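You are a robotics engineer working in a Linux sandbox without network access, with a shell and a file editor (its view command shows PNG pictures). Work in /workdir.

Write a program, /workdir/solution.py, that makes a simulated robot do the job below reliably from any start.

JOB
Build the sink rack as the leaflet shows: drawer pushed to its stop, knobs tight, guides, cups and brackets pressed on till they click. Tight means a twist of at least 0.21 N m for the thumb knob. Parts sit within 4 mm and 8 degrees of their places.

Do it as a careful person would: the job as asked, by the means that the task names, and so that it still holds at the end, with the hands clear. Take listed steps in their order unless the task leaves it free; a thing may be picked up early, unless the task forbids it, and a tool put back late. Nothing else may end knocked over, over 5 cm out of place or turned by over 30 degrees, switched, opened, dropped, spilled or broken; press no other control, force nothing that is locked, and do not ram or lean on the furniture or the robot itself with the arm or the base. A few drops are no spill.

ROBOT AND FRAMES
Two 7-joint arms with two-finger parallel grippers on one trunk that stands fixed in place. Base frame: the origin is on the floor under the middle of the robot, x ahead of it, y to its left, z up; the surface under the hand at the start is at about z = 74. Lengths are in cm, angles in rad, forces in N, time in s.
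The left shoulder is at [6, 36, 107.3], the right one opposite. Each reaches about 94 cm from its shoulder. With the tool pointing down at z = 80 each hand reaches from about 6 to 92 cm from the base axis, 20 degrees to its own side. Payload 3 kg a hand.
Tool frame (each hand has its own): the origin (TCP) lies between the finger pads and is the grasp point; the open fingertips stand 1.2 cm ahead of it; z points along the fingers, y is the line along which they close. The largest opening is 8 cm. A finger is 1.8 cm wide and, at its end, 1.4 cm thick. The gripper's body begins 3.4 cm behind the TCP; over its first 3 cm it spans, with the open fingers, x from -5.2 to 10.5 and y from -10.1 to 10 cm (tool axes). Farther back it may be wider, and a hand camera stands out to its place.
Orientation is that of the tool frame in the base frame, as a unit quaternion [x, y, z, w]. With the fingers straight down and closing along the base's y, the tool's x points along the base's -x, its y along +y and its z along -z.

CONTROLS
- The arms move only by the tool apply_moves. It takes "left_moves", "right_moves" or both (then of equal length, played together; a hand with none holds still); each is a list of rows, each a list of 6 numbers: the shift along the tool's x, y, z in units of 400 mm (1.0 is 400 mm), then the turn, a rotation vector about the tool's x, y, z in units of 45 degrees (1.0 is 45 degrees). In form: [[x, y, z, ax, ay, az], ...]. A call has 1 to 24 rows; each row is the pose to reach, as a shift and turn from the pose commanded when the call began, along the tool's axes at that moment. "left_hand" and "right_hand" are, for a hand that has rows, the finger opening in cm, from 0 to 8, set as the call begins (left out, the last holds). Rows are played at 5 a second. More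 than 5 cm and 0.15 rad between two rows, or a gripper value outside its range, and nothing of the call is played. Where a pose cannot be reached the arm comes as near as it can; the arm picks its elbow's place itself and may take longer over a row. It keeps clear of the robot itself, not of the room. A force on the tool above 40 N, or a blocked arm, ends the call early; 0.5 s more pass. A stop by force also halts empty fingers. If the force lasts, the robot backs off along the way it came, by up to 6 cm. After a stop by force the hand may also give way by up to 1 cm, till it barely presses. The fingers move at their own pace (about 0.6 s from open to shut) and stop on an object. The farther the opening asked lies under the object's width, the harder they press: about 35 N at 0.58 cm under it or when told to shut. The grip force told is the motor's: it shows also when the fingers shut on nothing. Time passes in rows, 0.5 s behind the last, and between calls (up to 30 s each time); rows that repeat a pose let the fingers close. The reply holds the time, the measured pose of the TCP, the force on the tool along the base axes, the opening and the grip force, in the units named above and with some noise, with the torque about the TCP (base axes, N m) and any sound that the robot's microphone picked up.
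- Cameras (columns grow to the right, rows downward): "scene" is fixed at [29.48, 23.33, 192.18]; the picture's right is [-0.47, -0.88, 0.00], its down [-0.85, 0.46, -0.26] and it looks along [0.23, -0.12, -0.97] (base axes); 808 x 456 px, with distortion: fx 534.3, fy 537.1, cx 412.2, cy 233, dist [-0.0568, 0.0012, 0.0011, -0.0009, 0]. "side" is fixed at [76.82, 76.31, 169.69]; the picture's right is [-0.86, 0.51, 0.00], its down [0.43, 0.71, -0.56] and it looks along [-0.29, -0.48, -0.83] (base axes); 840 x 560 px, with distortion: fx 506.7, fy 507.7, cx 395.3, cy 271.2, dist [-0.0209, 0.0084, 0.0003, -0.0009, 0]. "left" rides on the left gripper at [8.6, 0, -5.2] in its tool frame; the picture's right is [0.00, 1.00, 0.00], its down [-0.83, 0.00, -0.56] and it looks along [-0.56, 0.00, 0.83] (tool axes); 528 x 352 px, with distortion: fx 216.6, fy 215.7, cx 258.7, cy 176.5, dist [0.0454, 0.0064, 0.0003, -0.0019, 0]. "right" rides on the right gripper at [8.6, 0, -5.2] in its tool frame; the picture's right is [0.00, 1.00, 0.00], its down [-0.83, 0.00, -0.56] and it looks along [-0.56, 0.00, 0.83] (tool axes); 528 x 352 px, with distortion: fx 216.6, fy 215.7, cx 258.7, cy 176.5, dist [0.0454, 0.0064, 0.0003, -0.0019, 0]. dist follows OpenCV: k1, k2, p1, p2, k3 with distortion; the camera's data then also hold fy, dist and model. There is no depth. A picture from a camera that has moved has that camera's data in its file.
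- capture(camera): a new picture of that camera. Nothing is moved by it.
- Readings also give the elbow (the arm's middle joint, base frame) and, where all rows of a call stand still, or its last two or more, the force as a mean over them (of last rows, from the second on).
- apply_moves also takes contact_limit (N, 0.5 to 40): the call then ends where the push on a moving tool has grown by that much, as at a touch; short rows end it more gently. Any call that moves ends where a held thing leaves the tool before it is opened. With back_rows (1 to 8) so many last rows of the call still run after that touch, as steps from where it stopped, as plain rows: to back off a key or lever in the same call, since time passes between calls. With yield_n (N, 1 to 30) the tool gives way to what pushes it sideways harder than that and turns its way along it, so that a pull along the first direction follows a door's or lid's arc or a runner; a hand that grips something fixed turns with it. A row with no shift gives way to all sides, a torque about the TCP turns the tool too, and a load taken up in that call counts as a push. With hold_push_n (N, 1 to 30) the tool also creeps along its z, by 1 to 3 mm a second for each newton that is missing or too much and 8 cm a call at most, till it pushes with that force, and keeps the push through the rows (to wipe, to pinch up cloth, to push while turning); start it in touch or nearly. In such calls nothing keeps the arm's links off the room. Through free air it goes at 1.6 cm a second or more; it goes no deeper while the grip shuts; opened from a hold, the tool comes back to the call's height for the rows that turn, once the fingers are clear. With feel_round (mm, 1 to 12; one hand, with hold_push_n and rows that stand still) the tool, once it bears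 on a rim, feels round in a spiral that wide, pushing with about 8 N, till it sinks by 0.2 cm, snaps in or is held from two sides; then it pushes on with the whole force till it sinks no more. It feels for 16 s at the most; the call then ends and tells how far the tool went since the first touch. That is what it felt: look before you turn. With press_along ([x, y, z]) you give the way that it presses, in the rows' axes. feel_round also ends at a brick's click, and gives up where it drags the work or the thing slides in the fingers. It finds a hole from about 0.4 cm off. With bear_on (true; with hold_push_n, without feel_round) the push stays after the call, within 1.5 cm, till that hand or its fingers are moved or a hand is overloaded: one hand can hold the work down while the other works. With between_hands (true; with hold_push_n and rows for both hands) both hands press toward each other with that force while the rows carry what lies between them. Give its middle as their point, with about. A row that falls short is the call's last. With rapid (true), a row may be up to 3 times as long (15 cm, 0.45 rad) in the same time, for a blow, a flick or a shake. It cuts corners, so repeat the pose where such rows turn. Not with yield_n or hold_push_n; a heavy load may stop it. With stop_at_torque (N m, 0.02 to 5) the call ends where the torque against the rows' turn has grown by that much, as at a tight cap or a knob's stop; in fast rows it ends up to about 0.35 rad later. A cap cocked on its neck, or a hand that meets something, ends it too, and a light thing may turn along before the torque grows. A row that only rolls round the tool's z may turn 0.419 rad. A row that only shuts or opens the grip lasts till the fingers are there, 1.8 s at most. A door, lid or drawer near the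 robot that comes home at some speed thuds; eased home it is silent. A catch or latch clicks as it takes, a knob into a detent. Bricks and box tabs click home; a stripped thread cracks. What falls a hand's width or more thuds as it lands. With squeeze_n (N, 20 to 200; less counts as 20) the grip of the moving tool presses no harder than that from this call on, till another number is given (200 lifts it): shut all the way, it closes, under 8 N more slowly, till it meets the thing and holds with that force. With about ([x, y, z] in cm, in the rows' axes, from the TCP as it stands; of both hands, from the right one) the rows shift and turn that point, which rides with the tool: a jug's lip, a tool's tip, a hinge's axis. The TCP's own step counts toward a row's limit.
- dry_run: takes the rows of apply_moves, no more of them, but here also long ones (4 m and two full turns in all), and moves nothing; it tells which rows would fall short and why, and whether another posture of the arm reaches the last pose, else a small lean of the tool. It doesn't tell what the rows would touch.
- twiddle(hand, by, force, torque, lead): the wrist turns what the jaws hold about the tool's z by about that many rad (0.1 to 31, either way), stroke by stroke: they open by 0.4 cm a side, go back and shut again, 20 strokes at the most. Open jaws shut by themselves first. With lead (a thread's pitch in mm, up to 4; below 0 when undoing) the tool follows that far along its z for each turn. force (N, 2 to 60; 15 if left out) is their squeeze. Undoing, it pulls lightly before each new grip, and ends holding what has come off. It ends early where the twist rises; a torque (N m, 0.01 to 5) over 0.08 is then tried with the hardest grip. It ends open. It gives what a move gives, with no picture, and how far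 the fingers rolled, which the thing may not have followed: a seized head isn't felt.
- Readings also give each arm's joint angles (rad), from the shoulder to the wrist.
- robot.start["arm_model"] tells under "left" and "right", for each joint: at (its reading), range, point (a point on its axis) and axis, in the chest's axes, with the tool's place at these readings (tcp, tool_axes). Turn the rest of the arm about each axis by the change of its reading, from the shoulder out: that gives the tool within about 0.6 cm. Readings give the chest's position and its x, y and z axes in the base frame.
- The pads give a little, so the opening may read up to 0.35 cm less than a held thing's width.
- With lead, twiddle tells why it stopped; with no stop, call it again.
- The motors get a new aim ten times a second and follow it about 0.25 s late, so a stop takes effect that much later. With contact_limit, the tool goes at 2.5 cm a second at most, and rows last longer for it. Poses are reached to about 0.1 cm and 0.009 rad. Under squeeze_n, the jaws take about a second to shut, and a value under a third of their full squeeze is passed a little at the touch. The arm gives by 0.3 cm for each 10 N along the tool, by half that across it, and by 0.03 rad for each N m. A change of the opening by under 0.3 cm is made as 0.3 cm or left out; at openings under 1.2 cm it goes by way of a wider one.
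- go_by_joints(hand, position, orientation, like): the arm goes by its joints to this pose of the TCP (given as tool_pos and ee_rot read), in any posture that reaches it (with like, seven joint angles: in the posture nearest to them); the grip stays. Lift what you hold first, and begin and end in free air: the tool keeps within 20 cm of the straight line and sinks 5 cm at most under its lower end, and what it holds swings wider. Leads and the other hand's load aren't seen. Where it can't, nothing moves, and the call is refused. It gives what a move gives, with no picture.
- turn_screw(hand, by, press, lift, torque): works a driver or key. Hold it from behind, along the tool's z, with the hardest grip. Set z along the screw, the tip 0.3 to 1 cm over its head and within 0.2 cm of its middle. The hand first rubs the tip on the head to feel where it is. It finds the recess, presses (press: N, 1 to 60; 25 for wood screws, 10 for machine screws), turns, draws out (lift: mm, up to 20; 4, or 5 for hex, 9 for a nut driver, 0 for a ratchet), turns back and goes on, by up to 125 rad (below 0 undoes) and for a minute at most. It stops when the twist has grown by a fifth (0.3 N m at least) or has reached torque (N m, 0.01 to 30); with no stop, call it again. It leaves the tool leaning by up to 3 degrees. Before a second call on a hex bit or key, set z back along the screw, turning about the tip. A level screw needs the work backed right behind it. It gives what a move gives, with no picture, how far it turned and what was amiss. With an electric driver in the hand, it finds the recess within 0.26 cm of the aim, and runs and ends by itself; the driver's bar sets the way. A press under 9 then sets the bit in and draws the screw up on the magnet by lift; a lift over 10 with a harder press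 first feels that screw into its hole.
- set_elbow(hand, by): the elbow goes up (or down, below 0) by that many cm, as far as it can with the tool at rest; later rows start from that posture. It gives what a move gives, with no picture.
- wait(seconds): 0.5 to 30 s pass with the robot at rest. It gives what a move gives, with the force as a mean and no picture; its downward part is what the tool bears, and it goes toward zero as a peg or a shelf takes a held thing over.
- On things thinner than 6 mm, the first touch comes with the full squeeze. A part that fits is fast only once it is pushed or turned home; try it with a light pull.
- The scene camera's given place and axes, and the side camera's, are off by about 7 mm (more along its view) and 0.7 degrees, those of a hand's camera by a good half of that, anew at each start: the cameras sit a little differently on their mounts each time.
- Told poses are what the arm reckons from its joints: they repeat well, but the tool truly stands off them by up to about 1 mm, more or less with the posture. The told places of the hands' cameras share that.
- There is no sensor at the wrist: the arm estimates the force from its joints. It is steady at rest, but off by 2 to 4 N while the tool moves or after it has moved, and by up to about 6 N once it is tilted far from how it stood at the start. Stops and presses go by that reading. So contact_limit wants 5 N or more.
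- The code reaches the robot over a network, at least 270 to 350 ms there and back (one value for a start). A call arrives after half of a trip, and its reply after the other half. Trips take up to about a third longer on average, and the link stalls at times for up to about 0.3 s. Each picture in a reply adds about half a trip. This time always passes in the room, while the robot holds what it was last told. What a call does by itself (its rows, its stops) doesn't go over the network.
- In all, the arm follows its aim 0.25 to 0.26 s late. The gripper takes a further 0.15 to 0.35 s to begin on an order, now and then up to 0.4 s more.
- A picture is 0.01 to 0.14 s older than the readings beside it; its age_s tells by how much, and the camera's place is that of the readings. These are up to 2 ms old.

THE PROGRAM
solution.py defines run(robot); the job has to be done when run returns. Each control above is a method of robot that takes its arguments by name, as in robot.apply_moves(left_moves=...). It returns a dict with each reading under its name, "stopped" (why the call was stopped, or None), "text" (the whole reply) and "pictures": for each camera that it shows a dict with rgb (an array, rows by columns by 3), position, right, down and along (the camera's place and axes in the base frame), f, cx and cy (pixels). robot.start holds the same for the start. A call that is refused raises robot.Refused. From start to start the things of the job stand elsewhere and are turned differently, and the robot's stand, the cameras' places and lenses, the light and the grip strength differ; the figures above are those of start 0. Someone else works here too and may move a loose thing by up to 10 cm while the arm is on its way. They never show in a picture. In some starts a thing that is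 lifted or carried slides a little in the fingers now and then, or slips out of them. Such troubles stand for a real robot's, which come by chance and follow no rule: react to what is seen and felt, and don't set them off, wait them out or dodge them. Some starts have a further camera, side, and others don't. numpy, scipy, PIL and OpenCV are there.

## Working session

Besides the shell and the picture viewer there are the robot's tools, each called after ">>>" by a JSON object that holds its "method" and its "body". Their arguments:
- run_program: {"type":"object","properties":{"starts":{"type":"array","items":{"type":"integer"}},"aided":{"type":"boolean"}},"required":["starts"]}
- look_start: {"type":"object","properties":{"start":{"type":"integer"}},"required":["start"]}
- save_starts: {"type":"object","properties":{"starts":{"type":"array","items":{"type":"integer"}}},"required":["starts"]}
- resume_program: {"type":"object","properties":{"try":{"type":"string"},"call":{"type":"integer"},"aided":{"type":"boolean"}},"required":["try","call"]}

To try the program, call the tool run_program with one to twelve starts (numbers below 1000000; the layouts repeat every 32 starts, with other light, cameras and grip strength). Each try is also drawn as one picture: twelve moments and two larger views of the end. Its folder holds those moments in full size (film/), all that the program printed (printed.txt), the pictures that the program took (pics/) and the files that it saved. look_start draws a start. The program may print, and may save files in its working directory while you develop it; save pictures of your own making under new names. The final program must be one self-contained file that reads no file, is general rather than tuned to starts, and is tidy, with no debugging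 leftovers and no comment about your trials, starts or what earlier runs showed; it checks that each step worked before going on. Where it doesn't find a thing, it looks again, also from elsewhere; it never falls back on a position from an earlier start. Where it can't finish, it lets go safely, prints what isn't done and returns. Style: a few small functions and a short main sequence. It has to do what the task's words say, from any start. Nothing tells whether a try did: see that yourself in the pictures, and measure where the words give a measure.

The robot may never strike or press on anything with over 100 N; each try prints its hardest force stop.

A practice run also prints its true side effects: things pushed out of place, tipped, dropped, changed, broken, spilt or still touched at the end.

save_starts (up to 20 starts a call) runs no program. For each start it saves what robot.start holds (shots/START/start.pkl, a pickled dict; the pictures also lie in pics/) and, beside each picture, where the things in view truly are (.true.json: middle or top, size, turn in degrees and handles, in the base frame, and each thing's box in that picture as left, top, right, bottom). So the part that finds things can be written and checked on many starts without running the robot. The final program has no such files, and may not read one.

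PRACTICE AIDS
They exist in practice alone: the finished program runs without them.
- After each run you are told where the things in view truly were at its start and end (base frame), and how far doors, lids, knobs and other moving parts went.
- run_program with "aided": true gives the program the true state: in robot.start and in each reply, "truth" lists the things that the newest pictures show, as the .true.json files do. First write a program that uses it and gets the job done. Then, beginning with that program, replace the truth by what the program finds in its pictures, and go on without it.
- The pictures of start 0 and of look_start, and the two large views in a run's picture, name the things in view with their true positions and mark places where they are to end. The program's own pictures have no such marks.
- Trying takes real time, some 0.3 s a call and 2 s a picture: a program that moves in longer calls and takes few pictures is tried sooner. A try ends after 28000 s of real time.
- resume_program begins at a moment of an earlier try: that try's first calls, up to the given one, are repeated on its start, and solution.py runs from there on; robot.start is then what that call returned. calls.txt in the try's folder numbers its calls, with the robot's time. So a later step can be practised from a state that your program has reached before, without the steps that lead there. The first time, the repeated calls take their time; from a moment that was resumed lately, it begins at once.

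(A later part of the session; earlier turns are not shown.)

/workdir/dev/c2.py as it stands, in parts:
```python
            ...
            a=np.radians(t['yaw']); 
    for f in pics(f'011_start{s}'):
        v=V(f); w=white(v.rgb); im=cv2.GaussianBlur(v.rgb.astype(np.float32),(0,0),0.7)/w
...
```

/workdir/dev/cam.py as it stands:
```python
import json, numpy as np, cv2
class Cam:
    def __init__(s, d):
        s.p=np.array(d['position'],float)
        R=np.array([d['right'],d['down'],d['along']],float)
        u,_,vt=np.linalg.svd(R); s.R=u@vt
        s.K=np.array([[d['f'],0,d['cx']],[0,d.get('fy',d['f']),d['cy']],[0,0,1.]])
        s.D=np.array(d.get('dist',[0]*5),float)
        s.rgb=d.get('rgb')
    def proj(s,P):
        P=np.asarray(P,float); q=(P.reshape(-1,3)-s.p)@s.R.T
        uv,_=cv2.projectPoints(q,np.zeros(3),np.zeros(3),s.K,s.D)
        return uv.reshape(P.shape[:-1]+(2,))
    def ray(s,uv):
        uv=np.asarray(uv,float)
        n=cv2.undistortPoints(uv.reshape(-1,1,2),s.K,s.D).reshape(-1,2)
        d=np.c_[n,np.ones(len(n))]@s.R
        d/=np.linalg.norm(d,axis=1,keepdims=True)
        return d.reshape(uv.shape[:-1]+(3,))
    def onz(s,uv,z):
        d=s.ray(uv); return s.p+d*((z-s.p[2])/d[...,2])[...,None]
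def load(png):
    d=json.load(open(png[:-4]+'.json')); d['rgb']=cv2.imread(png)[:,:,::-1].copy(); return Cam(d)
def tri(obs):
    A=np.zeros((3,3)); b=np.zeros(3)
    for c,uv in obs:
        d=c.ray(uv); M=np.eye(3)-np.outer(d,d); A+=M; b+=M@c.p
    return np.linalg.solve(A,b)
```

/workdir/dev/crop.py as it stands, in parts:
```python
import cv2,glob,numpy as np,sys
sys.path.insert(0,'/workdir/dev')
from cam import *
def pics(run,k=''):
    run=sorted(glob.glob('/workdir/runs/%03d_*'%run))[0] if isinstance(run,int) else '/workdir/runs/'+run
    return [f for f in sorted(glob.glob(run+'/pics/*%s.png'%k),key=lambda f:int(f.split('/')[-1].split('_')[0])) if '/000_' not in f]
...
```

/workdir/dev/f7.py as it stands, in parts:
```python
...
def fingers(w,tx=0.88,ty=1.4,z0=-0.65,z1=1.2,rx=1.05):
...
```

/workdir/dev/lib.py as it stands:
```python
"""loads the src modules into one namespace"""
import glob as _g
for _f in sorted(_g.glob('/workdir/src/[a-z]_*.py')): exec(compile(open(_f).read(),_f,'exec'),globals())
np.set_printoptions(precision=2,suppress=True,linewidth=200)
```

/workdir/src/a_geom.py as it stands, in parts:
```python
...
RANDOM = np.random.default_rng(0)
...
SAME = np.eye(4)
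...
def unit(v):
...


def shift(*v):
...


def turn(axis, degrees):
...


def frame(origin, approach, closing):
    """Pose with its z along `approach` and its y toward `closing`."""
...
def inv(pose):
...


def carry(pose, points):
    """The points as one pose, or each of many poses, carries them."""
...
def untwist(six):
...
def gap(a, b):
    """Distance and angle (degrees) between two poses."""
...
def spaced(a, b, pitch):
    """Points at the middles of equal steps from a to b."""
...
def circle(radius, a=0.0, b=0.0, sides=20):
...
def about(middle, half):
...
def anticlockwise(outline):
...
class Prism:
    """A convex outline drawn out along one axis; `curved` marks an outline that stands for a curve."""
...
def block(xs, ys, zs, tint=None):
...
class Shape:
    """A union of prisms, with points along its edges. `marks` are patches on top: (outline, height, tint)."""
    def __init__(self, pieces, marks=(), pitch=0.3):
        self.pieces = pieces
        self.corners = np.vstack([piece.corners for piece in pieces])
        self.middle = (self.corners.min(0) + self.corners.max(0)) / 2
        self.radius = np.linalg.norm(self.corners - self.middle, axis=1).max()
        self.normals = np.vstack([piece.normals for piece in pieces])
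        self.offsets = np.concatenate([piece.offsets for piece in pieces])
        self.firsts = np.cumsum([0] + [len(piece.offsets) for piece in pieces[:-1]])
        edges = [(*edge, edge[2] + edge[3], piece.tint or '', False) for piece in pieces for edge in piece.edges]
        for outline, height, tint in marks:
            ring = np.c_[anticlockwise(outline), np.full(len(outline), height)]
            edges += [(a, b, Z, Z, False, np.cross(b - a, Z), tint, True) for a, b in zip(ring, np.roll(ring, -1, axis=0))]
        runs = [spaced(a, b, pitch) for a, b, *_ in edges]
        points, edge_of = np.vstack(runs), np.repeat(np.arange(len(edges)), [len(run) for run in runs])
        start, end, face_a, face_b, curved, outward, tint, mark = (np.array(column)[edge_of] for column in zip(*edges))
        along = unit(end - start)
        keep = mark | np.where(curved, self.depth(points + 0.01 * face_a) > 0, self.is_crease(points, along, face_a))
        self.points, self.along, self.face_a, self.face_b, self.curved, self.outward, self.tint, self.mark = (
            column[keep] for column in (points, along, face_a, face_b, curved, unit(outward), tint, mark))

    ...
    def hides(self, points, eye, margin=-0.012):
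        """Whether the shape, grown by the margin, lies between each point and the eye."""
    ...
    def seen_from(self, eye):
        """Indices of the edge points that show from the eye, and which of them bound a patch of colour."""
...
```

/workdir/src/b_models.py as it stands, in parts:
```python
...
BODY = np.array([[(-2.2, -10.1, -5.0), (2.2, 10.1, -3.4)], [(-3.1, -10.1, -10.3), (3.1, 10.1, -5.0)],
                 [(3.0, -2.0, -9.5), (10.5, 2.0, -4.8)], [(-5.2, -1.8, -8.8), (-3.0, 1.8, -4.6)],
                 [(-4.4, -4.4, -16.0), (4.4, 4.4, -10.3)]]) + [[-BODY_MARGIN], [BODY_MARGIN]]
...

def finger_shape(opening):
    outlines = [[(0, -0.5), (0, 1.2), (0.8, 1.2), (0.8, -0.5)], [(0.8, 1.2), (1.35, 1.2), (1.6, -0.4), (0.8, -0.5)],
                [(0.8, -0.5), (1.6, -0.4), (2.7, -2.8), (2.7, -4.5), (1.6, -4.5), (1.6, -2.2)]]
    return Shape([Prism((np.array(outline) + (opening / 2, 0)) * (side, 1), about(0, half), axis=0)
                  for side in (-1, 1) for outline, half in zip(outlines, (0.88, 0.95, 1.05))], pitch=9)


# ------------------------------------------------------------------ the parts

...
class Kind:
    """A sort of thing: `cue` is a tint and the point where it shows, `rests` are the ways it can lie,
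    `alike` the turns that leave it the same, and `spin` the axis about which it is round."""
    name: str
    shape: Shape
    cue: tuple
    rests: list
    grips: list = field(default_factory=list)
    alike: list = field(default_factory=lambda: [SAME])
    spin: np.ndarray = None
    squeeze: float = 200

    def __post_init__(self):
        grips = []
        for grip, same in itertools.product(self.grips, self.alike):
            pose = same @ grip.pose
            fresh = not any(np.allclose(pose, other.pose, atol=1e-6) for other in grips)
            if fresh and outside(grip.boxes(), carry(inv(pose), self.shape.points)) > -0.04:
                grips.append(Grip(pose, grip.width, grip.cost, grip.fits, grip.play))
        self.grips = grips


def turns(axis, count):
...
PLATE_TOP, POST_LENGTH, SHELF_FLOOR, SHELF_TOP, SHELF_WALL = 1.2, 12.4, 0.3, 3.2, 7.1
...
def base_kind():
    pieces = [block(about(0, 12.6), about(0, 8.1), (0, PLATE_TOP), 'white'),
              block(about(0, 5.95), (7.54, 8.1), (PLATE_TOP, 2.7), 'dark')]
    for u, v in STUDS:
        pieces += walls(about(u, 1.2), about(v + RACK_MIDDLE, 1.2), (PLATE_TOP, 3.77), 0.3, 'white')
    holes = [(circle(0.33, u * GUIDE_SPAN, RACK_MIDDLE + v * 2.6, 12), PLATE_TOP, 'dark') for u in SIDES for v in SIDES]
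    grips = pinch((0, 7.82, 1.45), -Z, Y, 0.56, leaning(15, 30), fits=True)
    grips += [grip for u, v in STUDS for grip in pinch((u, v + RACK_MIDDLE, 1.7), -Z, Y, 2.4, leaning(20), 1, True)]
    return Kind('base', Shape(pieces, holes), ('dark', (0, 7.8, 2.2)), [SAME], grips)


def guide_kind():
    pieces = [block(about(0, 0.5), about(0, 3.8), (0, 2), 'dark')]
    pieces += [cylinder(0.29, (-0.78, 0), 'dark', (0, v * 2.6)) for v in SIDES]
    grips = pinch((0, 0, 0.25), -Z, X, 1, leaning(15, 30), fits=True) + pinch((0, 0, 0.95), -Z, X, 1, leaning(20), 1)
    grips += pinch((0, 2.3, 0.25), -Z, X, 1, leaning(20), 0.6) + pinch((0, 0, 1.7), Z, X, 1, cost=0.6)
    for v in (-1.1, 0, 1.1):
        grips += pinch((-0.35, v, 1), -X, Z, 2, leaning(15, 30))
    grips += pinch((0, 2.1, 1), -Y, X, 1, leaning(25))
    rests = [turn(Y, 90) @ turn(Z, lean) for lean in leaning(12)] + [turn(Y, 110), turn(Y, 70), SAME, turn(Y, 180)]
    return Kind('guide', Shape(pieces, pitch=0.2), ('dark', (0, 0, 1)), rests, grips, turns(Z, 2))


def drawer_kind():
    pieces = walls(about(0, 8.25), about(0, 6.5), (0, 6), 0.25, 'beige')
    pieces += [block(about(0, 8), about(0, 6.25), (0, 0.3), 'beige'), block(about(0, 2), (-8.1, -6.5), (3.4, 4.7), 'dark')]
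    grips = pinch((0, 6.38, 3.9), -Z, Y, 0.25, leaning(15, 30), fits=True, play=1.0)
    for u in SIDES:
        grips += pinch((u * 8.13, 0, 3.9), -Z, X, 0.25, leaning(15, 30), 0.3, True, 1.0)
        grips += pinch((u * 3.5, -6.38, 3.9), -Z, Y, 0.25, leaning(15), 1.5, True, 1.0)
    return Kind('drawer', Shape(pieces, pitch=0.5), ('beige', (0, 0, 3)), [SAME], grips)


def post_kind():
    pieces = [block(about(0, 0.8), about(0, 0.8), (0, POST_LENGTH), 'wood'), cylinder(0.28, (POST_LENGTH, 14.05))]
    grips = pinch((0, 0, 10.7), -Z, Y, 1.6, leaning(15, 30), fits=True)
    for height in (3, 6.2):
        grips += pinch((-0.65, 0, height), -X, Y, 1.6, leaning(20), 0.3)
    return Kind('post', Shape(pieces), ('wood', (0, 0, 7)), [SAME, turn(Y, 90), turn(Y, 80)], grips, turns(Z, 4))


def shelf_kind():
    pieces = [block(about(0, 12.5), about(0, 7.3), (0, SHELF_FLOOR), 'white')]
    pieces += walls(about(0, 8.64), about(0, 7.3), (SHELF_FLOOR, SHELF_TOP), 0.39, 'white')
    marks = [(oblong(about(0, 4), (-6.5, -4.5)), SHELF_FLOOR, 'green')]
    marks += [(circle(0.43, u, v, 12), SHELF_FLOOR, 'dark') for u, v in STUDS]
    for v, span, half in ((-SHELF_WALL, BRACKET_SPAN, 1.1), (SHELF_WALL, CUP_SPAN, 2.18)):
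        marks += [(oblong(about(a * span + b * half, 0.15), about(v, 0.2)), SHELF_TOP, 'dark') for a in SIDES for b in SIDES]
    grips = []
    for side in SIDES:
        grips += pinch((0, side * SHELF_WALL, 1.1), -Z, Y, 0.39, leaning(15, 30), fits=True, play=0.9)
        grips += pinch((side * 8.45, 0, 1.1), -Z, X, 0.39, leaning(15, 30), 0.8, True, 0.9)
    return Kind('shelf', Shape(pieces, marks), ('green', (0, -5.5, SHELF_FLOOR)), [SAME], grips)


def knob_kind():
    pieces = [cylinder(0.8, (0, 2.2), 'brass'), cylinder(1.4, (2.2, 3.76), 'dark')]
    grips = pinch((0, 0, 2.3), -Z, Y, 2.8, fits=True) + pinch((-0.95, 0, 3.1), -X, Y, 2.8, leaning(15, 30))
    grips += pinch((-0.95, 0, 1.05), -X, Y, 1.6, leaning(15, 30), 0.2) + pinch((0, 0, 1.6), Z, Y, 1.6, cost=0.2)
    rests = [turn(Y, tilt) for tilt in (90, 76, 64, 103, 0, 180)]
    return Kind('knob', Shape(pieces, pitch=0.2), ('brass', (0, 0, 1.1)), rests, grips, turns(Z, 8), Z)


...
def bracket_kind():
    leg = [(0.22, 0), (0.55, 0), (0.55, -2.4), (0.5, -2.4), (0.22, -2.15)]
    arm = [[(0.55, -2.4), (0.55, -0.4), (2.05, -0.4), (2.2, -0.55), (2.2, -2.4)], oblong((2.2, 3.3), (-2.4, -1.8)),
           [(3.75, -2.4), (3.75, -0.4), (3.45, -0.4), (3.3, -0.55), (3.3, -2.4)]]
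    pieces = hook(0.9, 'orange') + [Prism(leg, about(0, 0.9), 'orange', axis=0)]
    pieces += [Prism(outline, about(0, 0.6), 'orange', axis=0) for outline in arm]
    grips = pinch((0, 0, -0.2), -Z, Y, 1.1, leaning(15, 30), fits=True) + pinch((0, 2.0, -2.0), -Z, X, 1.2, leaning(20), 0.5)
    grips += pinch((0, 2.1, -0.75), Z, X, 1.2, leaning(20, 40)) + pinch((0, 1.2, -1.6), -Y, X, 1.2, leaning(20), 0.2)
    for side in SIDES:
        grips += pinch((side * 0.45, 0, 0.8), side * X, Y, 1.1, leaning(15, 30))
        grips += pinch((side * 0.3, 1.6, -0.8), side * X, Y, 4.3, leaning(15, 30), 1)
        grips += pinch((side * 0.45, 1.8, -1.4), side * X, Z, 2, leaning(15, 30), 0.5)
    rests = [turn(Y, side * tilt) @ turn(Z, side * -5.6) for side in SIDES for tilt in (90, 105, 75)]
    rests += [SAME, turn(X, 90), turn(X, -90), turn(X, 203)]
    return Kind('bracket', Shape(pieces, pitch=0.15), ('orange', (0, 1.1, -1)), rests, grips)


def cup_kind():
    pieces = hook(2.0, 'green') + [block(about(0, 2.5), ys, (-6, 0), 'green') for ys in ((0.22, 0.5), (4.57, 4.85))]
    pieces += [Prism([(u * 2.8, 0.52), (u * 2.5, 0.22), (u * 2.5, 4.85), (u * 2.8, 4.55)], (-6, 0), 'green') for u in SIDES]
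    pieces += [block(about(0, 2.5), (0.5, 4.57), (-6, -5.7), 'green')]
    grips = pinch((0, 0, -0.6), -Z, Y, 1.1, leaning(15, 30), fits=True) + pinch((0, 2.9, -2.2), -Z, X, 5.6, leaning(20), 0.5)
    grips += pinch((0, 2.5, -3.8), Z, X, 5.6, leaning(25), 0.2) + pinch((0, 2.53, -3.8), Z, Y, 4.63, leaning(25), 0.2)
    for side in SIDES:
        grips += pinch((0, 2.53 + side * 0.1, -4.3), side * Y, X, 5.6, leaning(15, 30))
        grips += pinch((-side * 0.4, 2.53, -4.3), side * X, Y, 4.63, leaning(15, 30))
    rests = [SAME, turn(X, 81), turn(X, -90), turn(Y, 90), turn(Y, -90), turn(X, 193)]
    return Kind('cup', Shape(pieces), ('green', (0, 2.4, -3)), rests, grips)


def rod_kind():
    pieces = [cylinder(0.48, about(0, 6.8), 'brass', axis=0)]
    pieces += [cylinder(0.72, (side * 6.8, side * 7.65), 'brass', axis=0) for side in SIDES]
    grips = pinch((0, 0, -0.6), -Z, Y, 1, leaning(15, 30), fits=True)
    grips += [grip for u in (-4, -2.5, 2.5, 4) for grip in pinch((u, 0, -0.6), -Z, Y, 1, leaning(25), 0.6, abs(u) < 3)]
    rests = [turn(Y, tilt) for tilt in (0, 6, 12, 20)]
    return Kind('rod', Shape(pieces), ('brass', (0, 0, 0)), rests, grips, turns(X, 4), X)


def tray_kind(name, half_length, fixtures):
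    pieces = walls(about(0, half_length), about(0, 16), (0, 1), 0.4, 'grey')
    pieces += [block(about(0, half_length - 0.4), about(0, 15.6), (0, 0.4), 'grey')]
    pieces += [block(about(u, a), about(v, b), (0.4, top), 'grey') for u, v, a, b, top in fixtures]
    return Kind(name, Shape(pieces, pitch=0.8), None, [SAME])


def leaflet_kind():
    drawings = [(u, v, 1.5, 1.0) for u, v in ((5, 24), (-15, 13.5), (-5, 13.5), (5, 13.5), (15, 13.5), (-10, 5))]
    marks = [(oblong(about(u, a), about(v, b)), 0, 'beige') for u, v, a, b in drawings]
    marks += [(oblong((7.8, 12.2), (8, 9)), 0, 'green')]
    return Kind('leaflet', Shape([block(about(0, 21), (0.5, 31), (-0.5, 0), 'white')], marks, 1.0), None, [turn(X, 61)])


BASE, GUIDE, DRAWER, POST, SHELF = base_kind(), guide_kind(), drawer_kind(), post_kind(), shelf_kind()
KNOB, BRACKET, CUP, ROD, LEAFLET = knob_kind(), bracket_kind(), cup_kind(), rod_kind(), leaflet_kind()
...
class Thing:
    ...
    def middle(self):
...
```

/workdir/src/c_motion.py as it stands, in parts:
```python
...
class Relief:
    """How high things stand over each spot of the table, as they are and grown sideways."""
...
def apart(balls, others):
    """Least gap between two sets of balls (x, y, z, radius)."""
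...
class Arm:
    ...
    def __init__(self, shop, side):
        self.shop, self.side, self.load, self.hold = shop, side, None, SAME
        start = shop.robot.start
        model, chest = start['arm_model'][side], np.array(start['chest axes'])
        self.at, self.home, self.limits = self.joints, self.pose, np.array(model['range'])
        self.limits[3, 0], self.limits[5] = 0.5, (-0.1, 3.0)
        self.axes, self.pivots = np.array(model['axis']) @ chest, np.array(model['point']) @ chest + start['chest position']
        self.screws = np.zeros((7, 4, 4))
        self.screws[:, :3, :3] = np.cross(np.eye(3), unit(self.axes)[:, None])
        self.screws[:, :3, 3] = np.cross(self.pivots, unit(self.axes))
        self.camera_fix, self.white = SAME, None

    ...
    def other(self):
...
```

View /workdir/v/a.png

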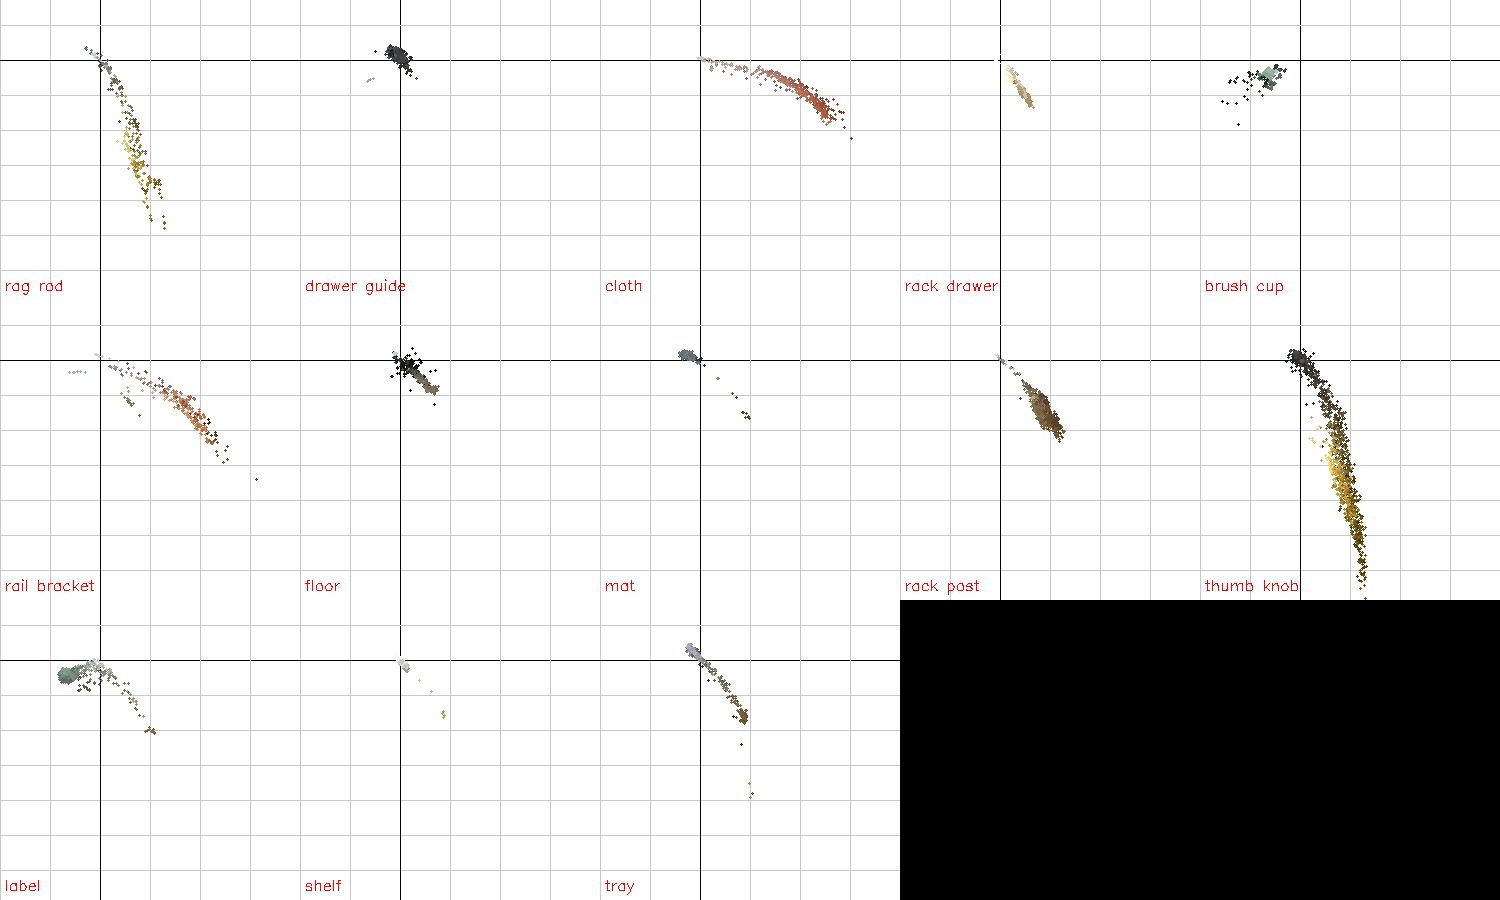

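```bash
cd /workdir; cat > src/d_vision.py <<'E'


# ------------------------------------------------------------------ pictures

MOUNT = frame((8.64, 0, -5.22), (-0.5623, 0, 0.8269), np.array([-0.8269, 0, -0.5623]))
ANY = (-2, -1, 998, 999)
TINTS = {  # ramps up and down over hue (degrees), saturation and lightness
    'white': (ANY, (-2, -1, 0.05, 0.1), (0.6, 0.8, 998, 999)),
    'dark': (ANY, (-2, -1, 0.15, 0.28), (-2, -1, 0.32, 0.46)),
    'grey': ((180, 205, 280, 300), (0.025, 0.055, 0.16, 0.24), (0.25, 0.36, 998, 999)),
    'beige': ((48, 56, 74, 88), (0.08, 0.16, 0.42, 0.55), (0.25, 0.42, 998, 999)),
    'wood': ((47, 54, 66, 71), (0.2, 0.32, 998, 999), ANY),
    'brass': ((63, 69, 90, 100), (0.28, 0.48, 998, 999), ANY),
    'orange': ((16, 27, 47, 53), (0.18, 0.36, 998, 999), ANY),
    'green': ((95, 115, 172, 188), (0.05, 0.12, 998, 999), ANY),
    'blue': ((190, 205, 260, 280), (0.22, 0.34, 998, 999), ANY),
    'red': ((0, 8, 30, 36), (0.22, 0.36, 998, 999), ANY),
}


def fill(canvas, pixels, value):
    cv2.fillConvexPoly(canvas, cv2.convexHull((pixels * 16).astype(np.int32)), value, shift=4)


class View:
    """A picture from a hand's camera, freed of the lens's distortion. `free` marks the pixels that show the room."""

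    def __init__(self, arm, picture):
        self.arm, self.tints = arm, {}
        self.tool = frame(picture['position'], picture['along'], np.array(picture['down'])) @ inv(MOUNT)
        self.tool[:3, 3] = arm.pose[:3, 3]
        self.lens = np.array([[picture['f'], 0, picture['cx']], [0, picture['fy'], picture['cy']], [0, 0, 1]])
        raw = np.ascontiguousarray(picture['rgb'], np.uint8)
        self.size = raw.shape[1::-1]
        maps = cv2.initUndistortRectifyMap(self.lens, np.array(picture['dist']), None, self.lens, self.size, cv2.CV_32FC1)
        self.rgb = cv2.remap(raw, *maps, cv2.INTER_CUBIC, borderMode=cv2.BORDER_REPLICATE)
        free = cv2.remap(np.ones(raw.shape[:2], np.uint8), *maps, cv2.INTER_NEAREST)
        for piece in fingers(arm.width).pieces:
            fill(free, self.pixels(carry(self.tool, piece.corners)), 0)
        self.free = cv2.erode(free, np.ones((7, 7)), borderValue=0)
        self.hands = [Thing(hand_kind(round(arm.other.width, 1)), arm.other.pose)]
        samples = raw[::4, ::4].reshape(-1, 3).astype(np.float32)
        samples = samples[samples.max(1) < 252]
        self.white = samples[samples.min(1) >= np.percentile(samples.min(1), 90)].mean(0)

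    @property
    def pose(self):
        return self.tool @ MOUNT @ self.arm.camera_fix

    @property
    def matrix(self):
        return self.lens @ inv(self.pose)[:3]

    def pixels(self, points):
        seen = carry(self.matrix, points)
        return seen[..., :2] / np.maximum(seen[..., 2:], 0.2)

    def shows(self, points):
        columns, rows = np.clip(self.pixels(points).round(), 0, np.subtract(self.size, 1)).astype(int).T
        return self.free[rows, columns] > 0

    def smooth(self):
        return cv2.GaussianBlur(self.rgb.astype(np.float32), (0, 0), 0.7) / self.white

    def tint(self, name):
        """How surely each pixel has that tint, from 0 to 255."""
        if not self.tints:
            red, green, blue = cv2.split(np.log(self.smooth() + 0.02))
            saturation, hue = cv2.cartToPolar(red - green, green - blue, angleInDegrees=True)
            for tint, ramps in TINTS.items():
                sure = 255
                for value, (a, b, c, d) in zip((hue, saturation, np.exp(green)), ramps):
                    sure = sure * np.clip(np.minimum((value - a) / (b - a), (d - value) / (d - c)), 0, 1)
                self.tints[tint] = sure.astype(np.uint8)
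        return self.tints[name]

    def hidden(self, points, things):
        """Which of the points lie behind the things or the other hand."""
        eye, hidden = self.pose[:3, 3], np.zeros(len(points), bool)
        rays = unit(points - eye)
        for thing in things + self.hands:
            to_thing, back = thing.middle - eye, inv(thing.pose)
            near = np.linalg.norm(np.cross(rays, to_thing), axis=1) < thing.kind.shape.radius + 0.2
            hidden[near] |= thing.kind.shape.hides(carry(back, points[near]), carry(back, eye), thing.kind.margin)
        return hidden


def plan(views, tint, height):
    """Map, on the relief's grid, of how surely the views agree on that tint at that height."""
    cells = np.array([[0, Relief.CELL, Relief.CORNER[0]], [Relief.CELL, 0, Relief.CORNER[1]], [0, 0, height], [0, 0, 1]])
    total, count = np.zeros(Relief.SIZE, np.float32), np.full(Relief.SIZE, 0.5, np.float32)
    for view in views:
        free, sure = (cv2.warpPerspective(layer, view.matrix @ cells, Relief.SIZE[::-1], flags=cv2.WARP_INVERSE_MAP | 1)
                      for layer in (view.free, view.tint(tint)))
        total += free * sure / np.float32(255)
        count += free
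    return total / count


def spots(views, tint, height, size):
    """Places where a patch of that tint and about that size stands out, the clearest first."""
    coarse = 2 * Relief.CELL
    sure = cv2.resize(plan(views, tint, height), None, fx=0.5, fy=0.5, interpolation=cv2.INTER_AREA)
    peaks = cv2.GaussianBlur(sure, (0, 0), 0.35 * size / coarse) - cv2.GaussianBlur(sure, (0, 0), 1.1 * size / coarse)
    cells = np.argwhere((peaks > 0.03) & (peaks == cv2.dilate(peaks, np.ones((7, 7)))))
    return [np.r_[Relief.CORNER + (cell + 0.25) * coarse, height] for cell in cells[np.argsort(-peaks[tuple(cells.T)])]]


# ------------------------------------------------------------------ finding things by their tints

class Judge:
    """Tells how well a kind of thing, in poses near one place, agrees with the tints in the views."""
    TILE = 96

    def __init__(self, kind, middle, views, others, most=4):
        self.shape, self.tints = kind.shape, sorted({patch[1] for patch in kind.shape.patches})
        self.reach = 1.25 * kind.shape.radius + 1
        tiles = sorted((self.tile(view, middle, others) for view in views if view.shows(middle[None])[0]),
                       key=lambda tile: -tile[0])[:most]
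        self.count = len(tiles)
        if tiles:
            _, self.matrices, self.eyes, free, sure = (np.array(column) for column in zip(*tiles))
            self.free, self.sure = np.vstack(free), [np.vstack(sure[:, k]) for k in range(len(self.tints))]

    def tile(self, view, middle, others):
        """Worth, camera, free pixels and tints of a small picture that is centred on the place."""
        eye, size = view.pose[:3, 3], (self.TILE, self.TILE)
        distance = np.linalg.norm(middle - eye)
        focal, half = self.TILE / 2 * distance / self.reach, self.TILE / 2
        matrix = np.array([[focal, 0, half], [0, focal, half], [0, 0, 1]]) @ inv(frame(eye, middle - eye, view.pose[:3, 1]))[:3]
        warp = view.matrix[:, :3] @ inv(matrix[:, :3])
        free, *sure = (cv2.warpPerspective(layer, warp, size, flags=cv2.WARP_INVERSE_MAP | 1)
                       for layer in [view.free] + [view.tint(tint) for tint in self.tints])
        grid = np.mgrid[1:self.TILE:3, 1:self.TILE:3][::-1].reshape(2, -1).T
        rays = np.c_[grid, np.ones(len(grid))] @ inv(matrix[:, :3]).T
        depths = np.minimum(distance + self.reach, (eye[2] - middle[2]) / np.maximum(-rays[:, 2], 1e-3))
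        hidden = view.hidden(eye + rays * depths[:, None], others).reshape(self.TILE // 3, -1)
        free[np.kron(hidden, np.ones((3, 3))) > 0] = 0
        for thing in others + view.hands:
            for corners, tint in thing.kind.shape.patches:
                seen = carry(matrix, carry(thing.pose, corners))
                if tint in self.tints and tint != 'white' and seen[:, 2].min() > 2:
                    fill(free, seen[:, :2] / seen[:, 2:], 0)
        free = cv2.erode(free, np.ones((3, 3)))
        return free[24:-24, 24:-24].mean() ** 2 / distance, matrix, eye, free, sure

    def score(self, pose):
        """From 0 to 1: how much more each tint shows inside its outline than round it."""
        if not self.count:
            return 0
        corners = carry(pose, self.shape.patch_corners)
        seen = carry(self.matrices, corners)
        pixels = np.clip(seen[..., :2] / np.maximum(seen[..., 2:], 0.2), -200, 300)
        farthest = np.maximum.reduceat(np.linalg.norm(corners - self.eyes[:, None], axis=2), self.shape.patch_firsts[:-1], axis=1)
        canvas = np.zeros((self.count, self.TILE, self.TILE), np.uint8)
        for tile, points, order in zip(canvas, pixels, np.argsort(-farthest)):
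            for k in order:
                fill(tile, points[slice(*self.shape.patch_firsts[k:k + 2])], 1 + self.tints.index(self.shape.patches[k][1]))
        total = 0
        for k, sure in enumerate(self.sure):
            outline = (canvas.reshape(self.free.shape) == k + 1).view(np.uint8)
            inside, ring = outline & self.free, (cv2.dilate(outline, np.ones((7, 7))) - outline) & self.free
            share = cv2.countNonZero(inside) / (cv2.countNonZero(outline) + 1)
            total += (cv2.mean(sure, inside)[0] - cv2.mean(sure, ring)[0]) / 255 * min(1, 2.5 * share)
        return total / len(self.sure)

    def climb(self, pose, spread, steps):
        """The best score and pose that random steps of shrinking size find."""
        best = self.score(pose)
        for size in np.geomspace(1, 0.2, steps):
            step = RANDOM.normal(size=6) * spread * size * (RANDOM.random(6) < 0.6)
            trial = nudged(pose, carry(pose, self.shape.middle), step)
            score = self.score(trial)
            if score > best:
                best, pose = score, trial
        return best, pose


def nudged(pose, pivot, step):
    return shift(pivot) @ untwist(step) @ shift(-pivot) @ pose


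def resting(kind, spot, floor):
    """All ways in which the thing can lie on the floor with its cue over the spot."""
    poses = []
    for rest, yaw in itertools.product(kind.rests, kind.yaws):
        pose = turn(Z, yaw) @ rest
        lowest = carry(pose, kind.shape.corners)[:, 2].min()
        poses.append(shift(*(spot - carry(pose, kind.cue[1]))[:2], floor - lowest) @ pose)
    return poses


def guesses(kind, spot, floor, views, others, count=2, known=()):
    """Scored poses, unlike each other and the best first, for a thing whose cue shows at the spot."""
    poses = resting(kind, spot, floor)
    middles = carry(np.array(poses), kind.shape.middle)
    judge = Judge(kind, middles.mean(0), views, others)
    scores, found = np.array([judge.score(pose) for pose in poses]), []
    for pose in [*known, *(poses[k] for k in np.argsort(-scores) if scores[k] > 0.06)]:
        if len(found) < count and all(kind.angle(pose, other) > 35 for _, other in found):
            found.append(judge.climb(pose, kind.spread, 100))
    return sorted(found, key=lambda guess: -guess[0])
E
python - <<'E'
import re
p='/workdir/src/a_geom.py'; s=open(p).read()
s=s.replace("""        edges = [(*edge, edge[2] + edge[3], piece.tint or '', False) for piece in pieces for edge in piece.edges]
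        for outline, height, tint in marks:
            ring = np.c_[anticlockwise(outline), np.full(len(outline), height)]
""","""        self.patches = [(piece.corners, piece.tint) for piece in pieces if piece.tint]
        edges = [(*edge, edge[2] + edge[3], piece.tint or '', False) for piece in pieces for edge in piece.edges]
        for outline, height, tint in marks:
            ring = np.c_[anticlockwise(outline), np.full(len(outline), height)]
            self.patches.append((ring, tint))
""")
s=s.replace("""        runs = [spaced(""","""        self.patch_corners = np.vstack([corners for corners, _ in self.patches])
        self.patch_firsts = np.cumsum([0] + [len(corners) for corners, _ in self.patches])
        runs = [spaced(""")
open(p,'w').write(s)
p='/workdir/src/b_models.py'; s=open(p).read()
a=s.index('def finger_shape'); b=s.index('# ------------------------------------------------------------------ the parts')
s=s[:a]+'''def finger_pieces(opening):
    outlines = [[(0, -0.5), (0, 1.2), (1.35, 1.2), (1.65, -0.5)], [(0.8, -0.5), (1.65, -0.5), (2.1, -1.5), (1.1, -1.5)],
                [(1.1, -1.5), (2.1, -1.5), (2.8, -2.8), (2.8, -4.5), (1.6, -4.5)]]
    return [Prism((np.array(outline) + (opening / 2, 0)) * (side, 1), about(0, half), tint, axis=0)
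            for side in (-1, 1) for outline, half, tint in zip(outlines, (0.95, 1.0, 1.05), ('dark', None, None))]


'''+s[b:]
s=s.replace('''    """A sort of thing: `cue` is a tint and the point where it shows, `rests` are the ways it can lie,
    `alike` the turns that leave it the same, and `spin` the axis about which it is round."""
    name: str
    shape: Shape
    cue: tuple
    rests: list
    grips: list = field(default_factory=list)
    alike: list = field(default_factory=lambda: [SAME])
    spin: np.ndarray = None
    squeeze: float = 200

    def __post_init__(self):
''','''    """A sort of thing. `cue` is a tint, the point where it shows and the size of the patch; `rests` are the ways
    it can lie; `alike` are the turns that leave it the same, and `spin` is the axis about which it is round."""
    name: str
    shape: Shape
    cue: tuple = None
    rests: list = field(default_factory=lambda: [SAME])
    grips: list = field(default_factory=list)
    alike: list = field(default_factory=lambda: [SAME])
    spin: np.ndarray = None
    yaws: range = range(0, 360, 15)
    margin: float = 0.05

    @property
    def spread(self):
        """How far off a first guess at its pose may be."""
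        loose, radius = len(self.rests) > 1, self.shape.radius
        return np.r_[[0.4 + 0.05 * radius] * 2, 0.3 * loose, [0.12 * loose] * 2, 0.4 / np.sqrt(radius + 3)]

    def angle(self, pose, other):
        """Degrees between two poses, as far as they can be told apart."""
        if self.spin is None:
            return min(gap(pose @ same, other)[1] for same in self.alike)
        axis = other[:3, :3] @ self.spin
        return np.degrees(np.arccos(np.clip(max((pose @ same)[:3, :3] @ self.spin @ axis for same in self.alike), -1, 1)))

    def __post_init__(self):
''')
s=s.replace("('dark', (0, 7.8, 2.2)), [SAME], grips)","('dark', (0, 7.8, 2.2), 4), [SAME], grips)")
s=s.replace("('dark', (0, 0, 1)), rests","('dark', (0, 0, 1), 3.5), rests")
s=s.replace("('beige', (0, 0, 3)), [SAME]","('beige', (0, 0, 3), 13), [SAME]")
s=s.replace("('wood', (0, 0, 7)), [SAME","('wood', (0, 0, 7), 2), [SAME")
s=s.replace("('green', (0, -5.5, SHELF_FLOOR)), [SAME]","('green', (0, -5.5, SHELF_FLOOR), 4), [SAME]")
s=s.replace("('brass', (0, 0, 1.1)), rests","('brass', (0, 0, 1.1), 2), rests")
s=s.replace("('orange', (0, 1.1, -1)), rests","('orange', (0, 1.1, -1), 3.5), rests")
s=s.replace("('green', (0, 2.4, -3)), rests","('green', (0, 2.4, -3), 6), rests")
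s=s.replace("('brass', (0, 0, 0)), rests, grips, turns(X, 4), X)","('brass', (0, 0, 0), 9), rests, grips,\n                [a @ b for a in turns(X, 4) for b in turns(Z, 2)], X, range(0, 180, 8))")
s=s.replace("return Kind(name, Shape(pieces, pitch=0.8), None, [SAME])","return Kind(name, Shape(pieces, pitch=0.8), ('grey', (0, 0, 0.4), 24), yaws=range(-96, -83, 6))")
s=s.replace("marks, 1.0), None, [turn(X, 61)])","marks, 1.0),\n                ('beige', (-10, 5, 0), 3), [turn(X, 61)], yaws=range(-102, -77, 6))")
s=s.replace('''BASE, GUIDE, DRAWER, POST, SHELF = base''','''@functools.lru_cache(16)
def hand_kind(opening):
    body = [block(*zip(low, high)) for low, high in BODY]
    return Kind('hand', Shape(finger_pieces(opening) + body, pitch=99), margin=0.25)


BASE, GUIDE, DRAWER, POST, SHELF = base''')
open(p,'w').write(s)
p='/workdir/src/d_vision.py'; s=open(p).read()
s=s.replace("fingers(arm.width).pieces","finger_pieces(arm.width)")
open(p,'w').write(s)
E
cat > dev/off.py <<'E'
"""offline views from saved pictures"""
from lib import *
import json,glob,time,pickle
from crop import pics,grid
class FakeArm:
    def __init__(s,side): s.side=side; s.camera_fix=SAME; s.width=8.0; s.other=s; s.pose=SAME; s.load=None
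class Far: width=8.0; pose=shift(0,0,300)
def load_views(files,width=8.0):
    arms={k:FakeArm(k) for k in('left','right')}; out=[]
    for f in files:
        d=json.load(open(f[:-4]+'.json')); d['rgb']=cv2.imread(f)[:,:,::-1]; a=arms['left' if 'left' in f.split('/')[-1] else 'right']; a.width=width
        a.pose=frame(d['position'],d['along'],np.array(d['down']))@inv(MOUNT); a.other=Far; v=View(a,d); v.name=f; out.append(v)
    return out
def truth(s): 
    T={}
    for f in glob.glob(f'/workdir/shots/{s%32}/pics/*.true.json'):
        for t in json.load(open(f))['things']: T[(t['name'],tuple(t['centre']))]=t
    return list(T.values())
def draw(view,things,s=1.0,g=1.2,mask=False):
    im=cv2.resize(view.rgb[:,:,::-1],None,fx=s,fy=s,interpolation=cv2.INTER_CUBIC); im=(255*(im/255.)**(1/g)).astype(np.uint8)
    if mask: im[cv2.resize(view.free,im.shape[1::-1])==0,2]=160
    for t in things:
        sh=t.kind.shape; i,c=sh.seen_from(carry(inv(t.pose),view.pose[:3,3])); P=carry(t.pose,sh.points[i]); P=P[view.shows(P)]
        P=P[~view.hidden(P,[o for o in things if o is not t])]
        for u in (view.pixels(P)+0.5)*s-0.5: cv2.circle(im,(int(u[0]*16),int(u[1]*16)),10,(255,255,0),-1,cv2.LINE_AA,4)
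    return im
def zoom(view,things,centre,half,size=400,g=1.3):
    u=view.pixels(np.array(centre,float)); r=half*216/max(3,carry(inv(view.pose),centre)[2]); s=size/2/r
    M=np.array([[s,0,size/2-s*u[0]],[0,s,size/2-s*u[1]]]); im=cv2.warpAffine(view.rgb[:,:,::-1],M,(size,size),flags=cv2.INTER_CUBIC); im=(255*(im/255.)**(1/g)).astype(np.uint8)
    for t in things:
        sh=t.kind.shape; i,c=sh.seen_from(carry(inv(t.pose),view.pose[:3,3])); P=carry(t.pose,sh.points[i]); P=P[view.shows(P)]
        P=P[~view.hidden(P,[o for o in things if o is not t])]
        for u in view.pixels(P)@M[:,:2].T+M[:,2]: cv2.circle(im,(int(u[0]*16),int(u[1]*16)),14,(255,255,0),-1,cv2.LINE_AA,4)
    return im
E
cd dev; cat > t2.py <<'E'
from off import *
s=int(sys.argv[1]) if 0 else 17
t=time.time(); V=load_views(pics(f'011_start{s}')); print(time.time()-t); t=time.time(); [v.tint('dark') for v in V]; print(time.time()-t)
ims=[]
for tint,h in (('white',75),('dark',75),('grey',74.4),('beige',77),('wood',81),('brass',75.3),('orange',75),('green',76),('blue',75),('red',75)):
    p=plan(V,tint,h); im=cv2.cvtColor((p*255).astype(np.uint8)[::-1,::-1],cv2.COLOR_GRAY2BGR); im=cv2.resize(im,None,fx=0.6,fy=0.6,interpolation=cv2.INTER_AREA); cv2.putText(im,tint,(4,14),0,0.5,(0,255,255),1); ims.append(im)
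for k in (2,8): ims.append(cv2.resize(draw(V[k],[],mask=True),ims[0].shape[1::-1]))
cv2.imwrite('/workdir/v/a.png',grid(ims,3))
E
python t2.py
```

```text
0.1738264560699463
0.0957176685333252
```

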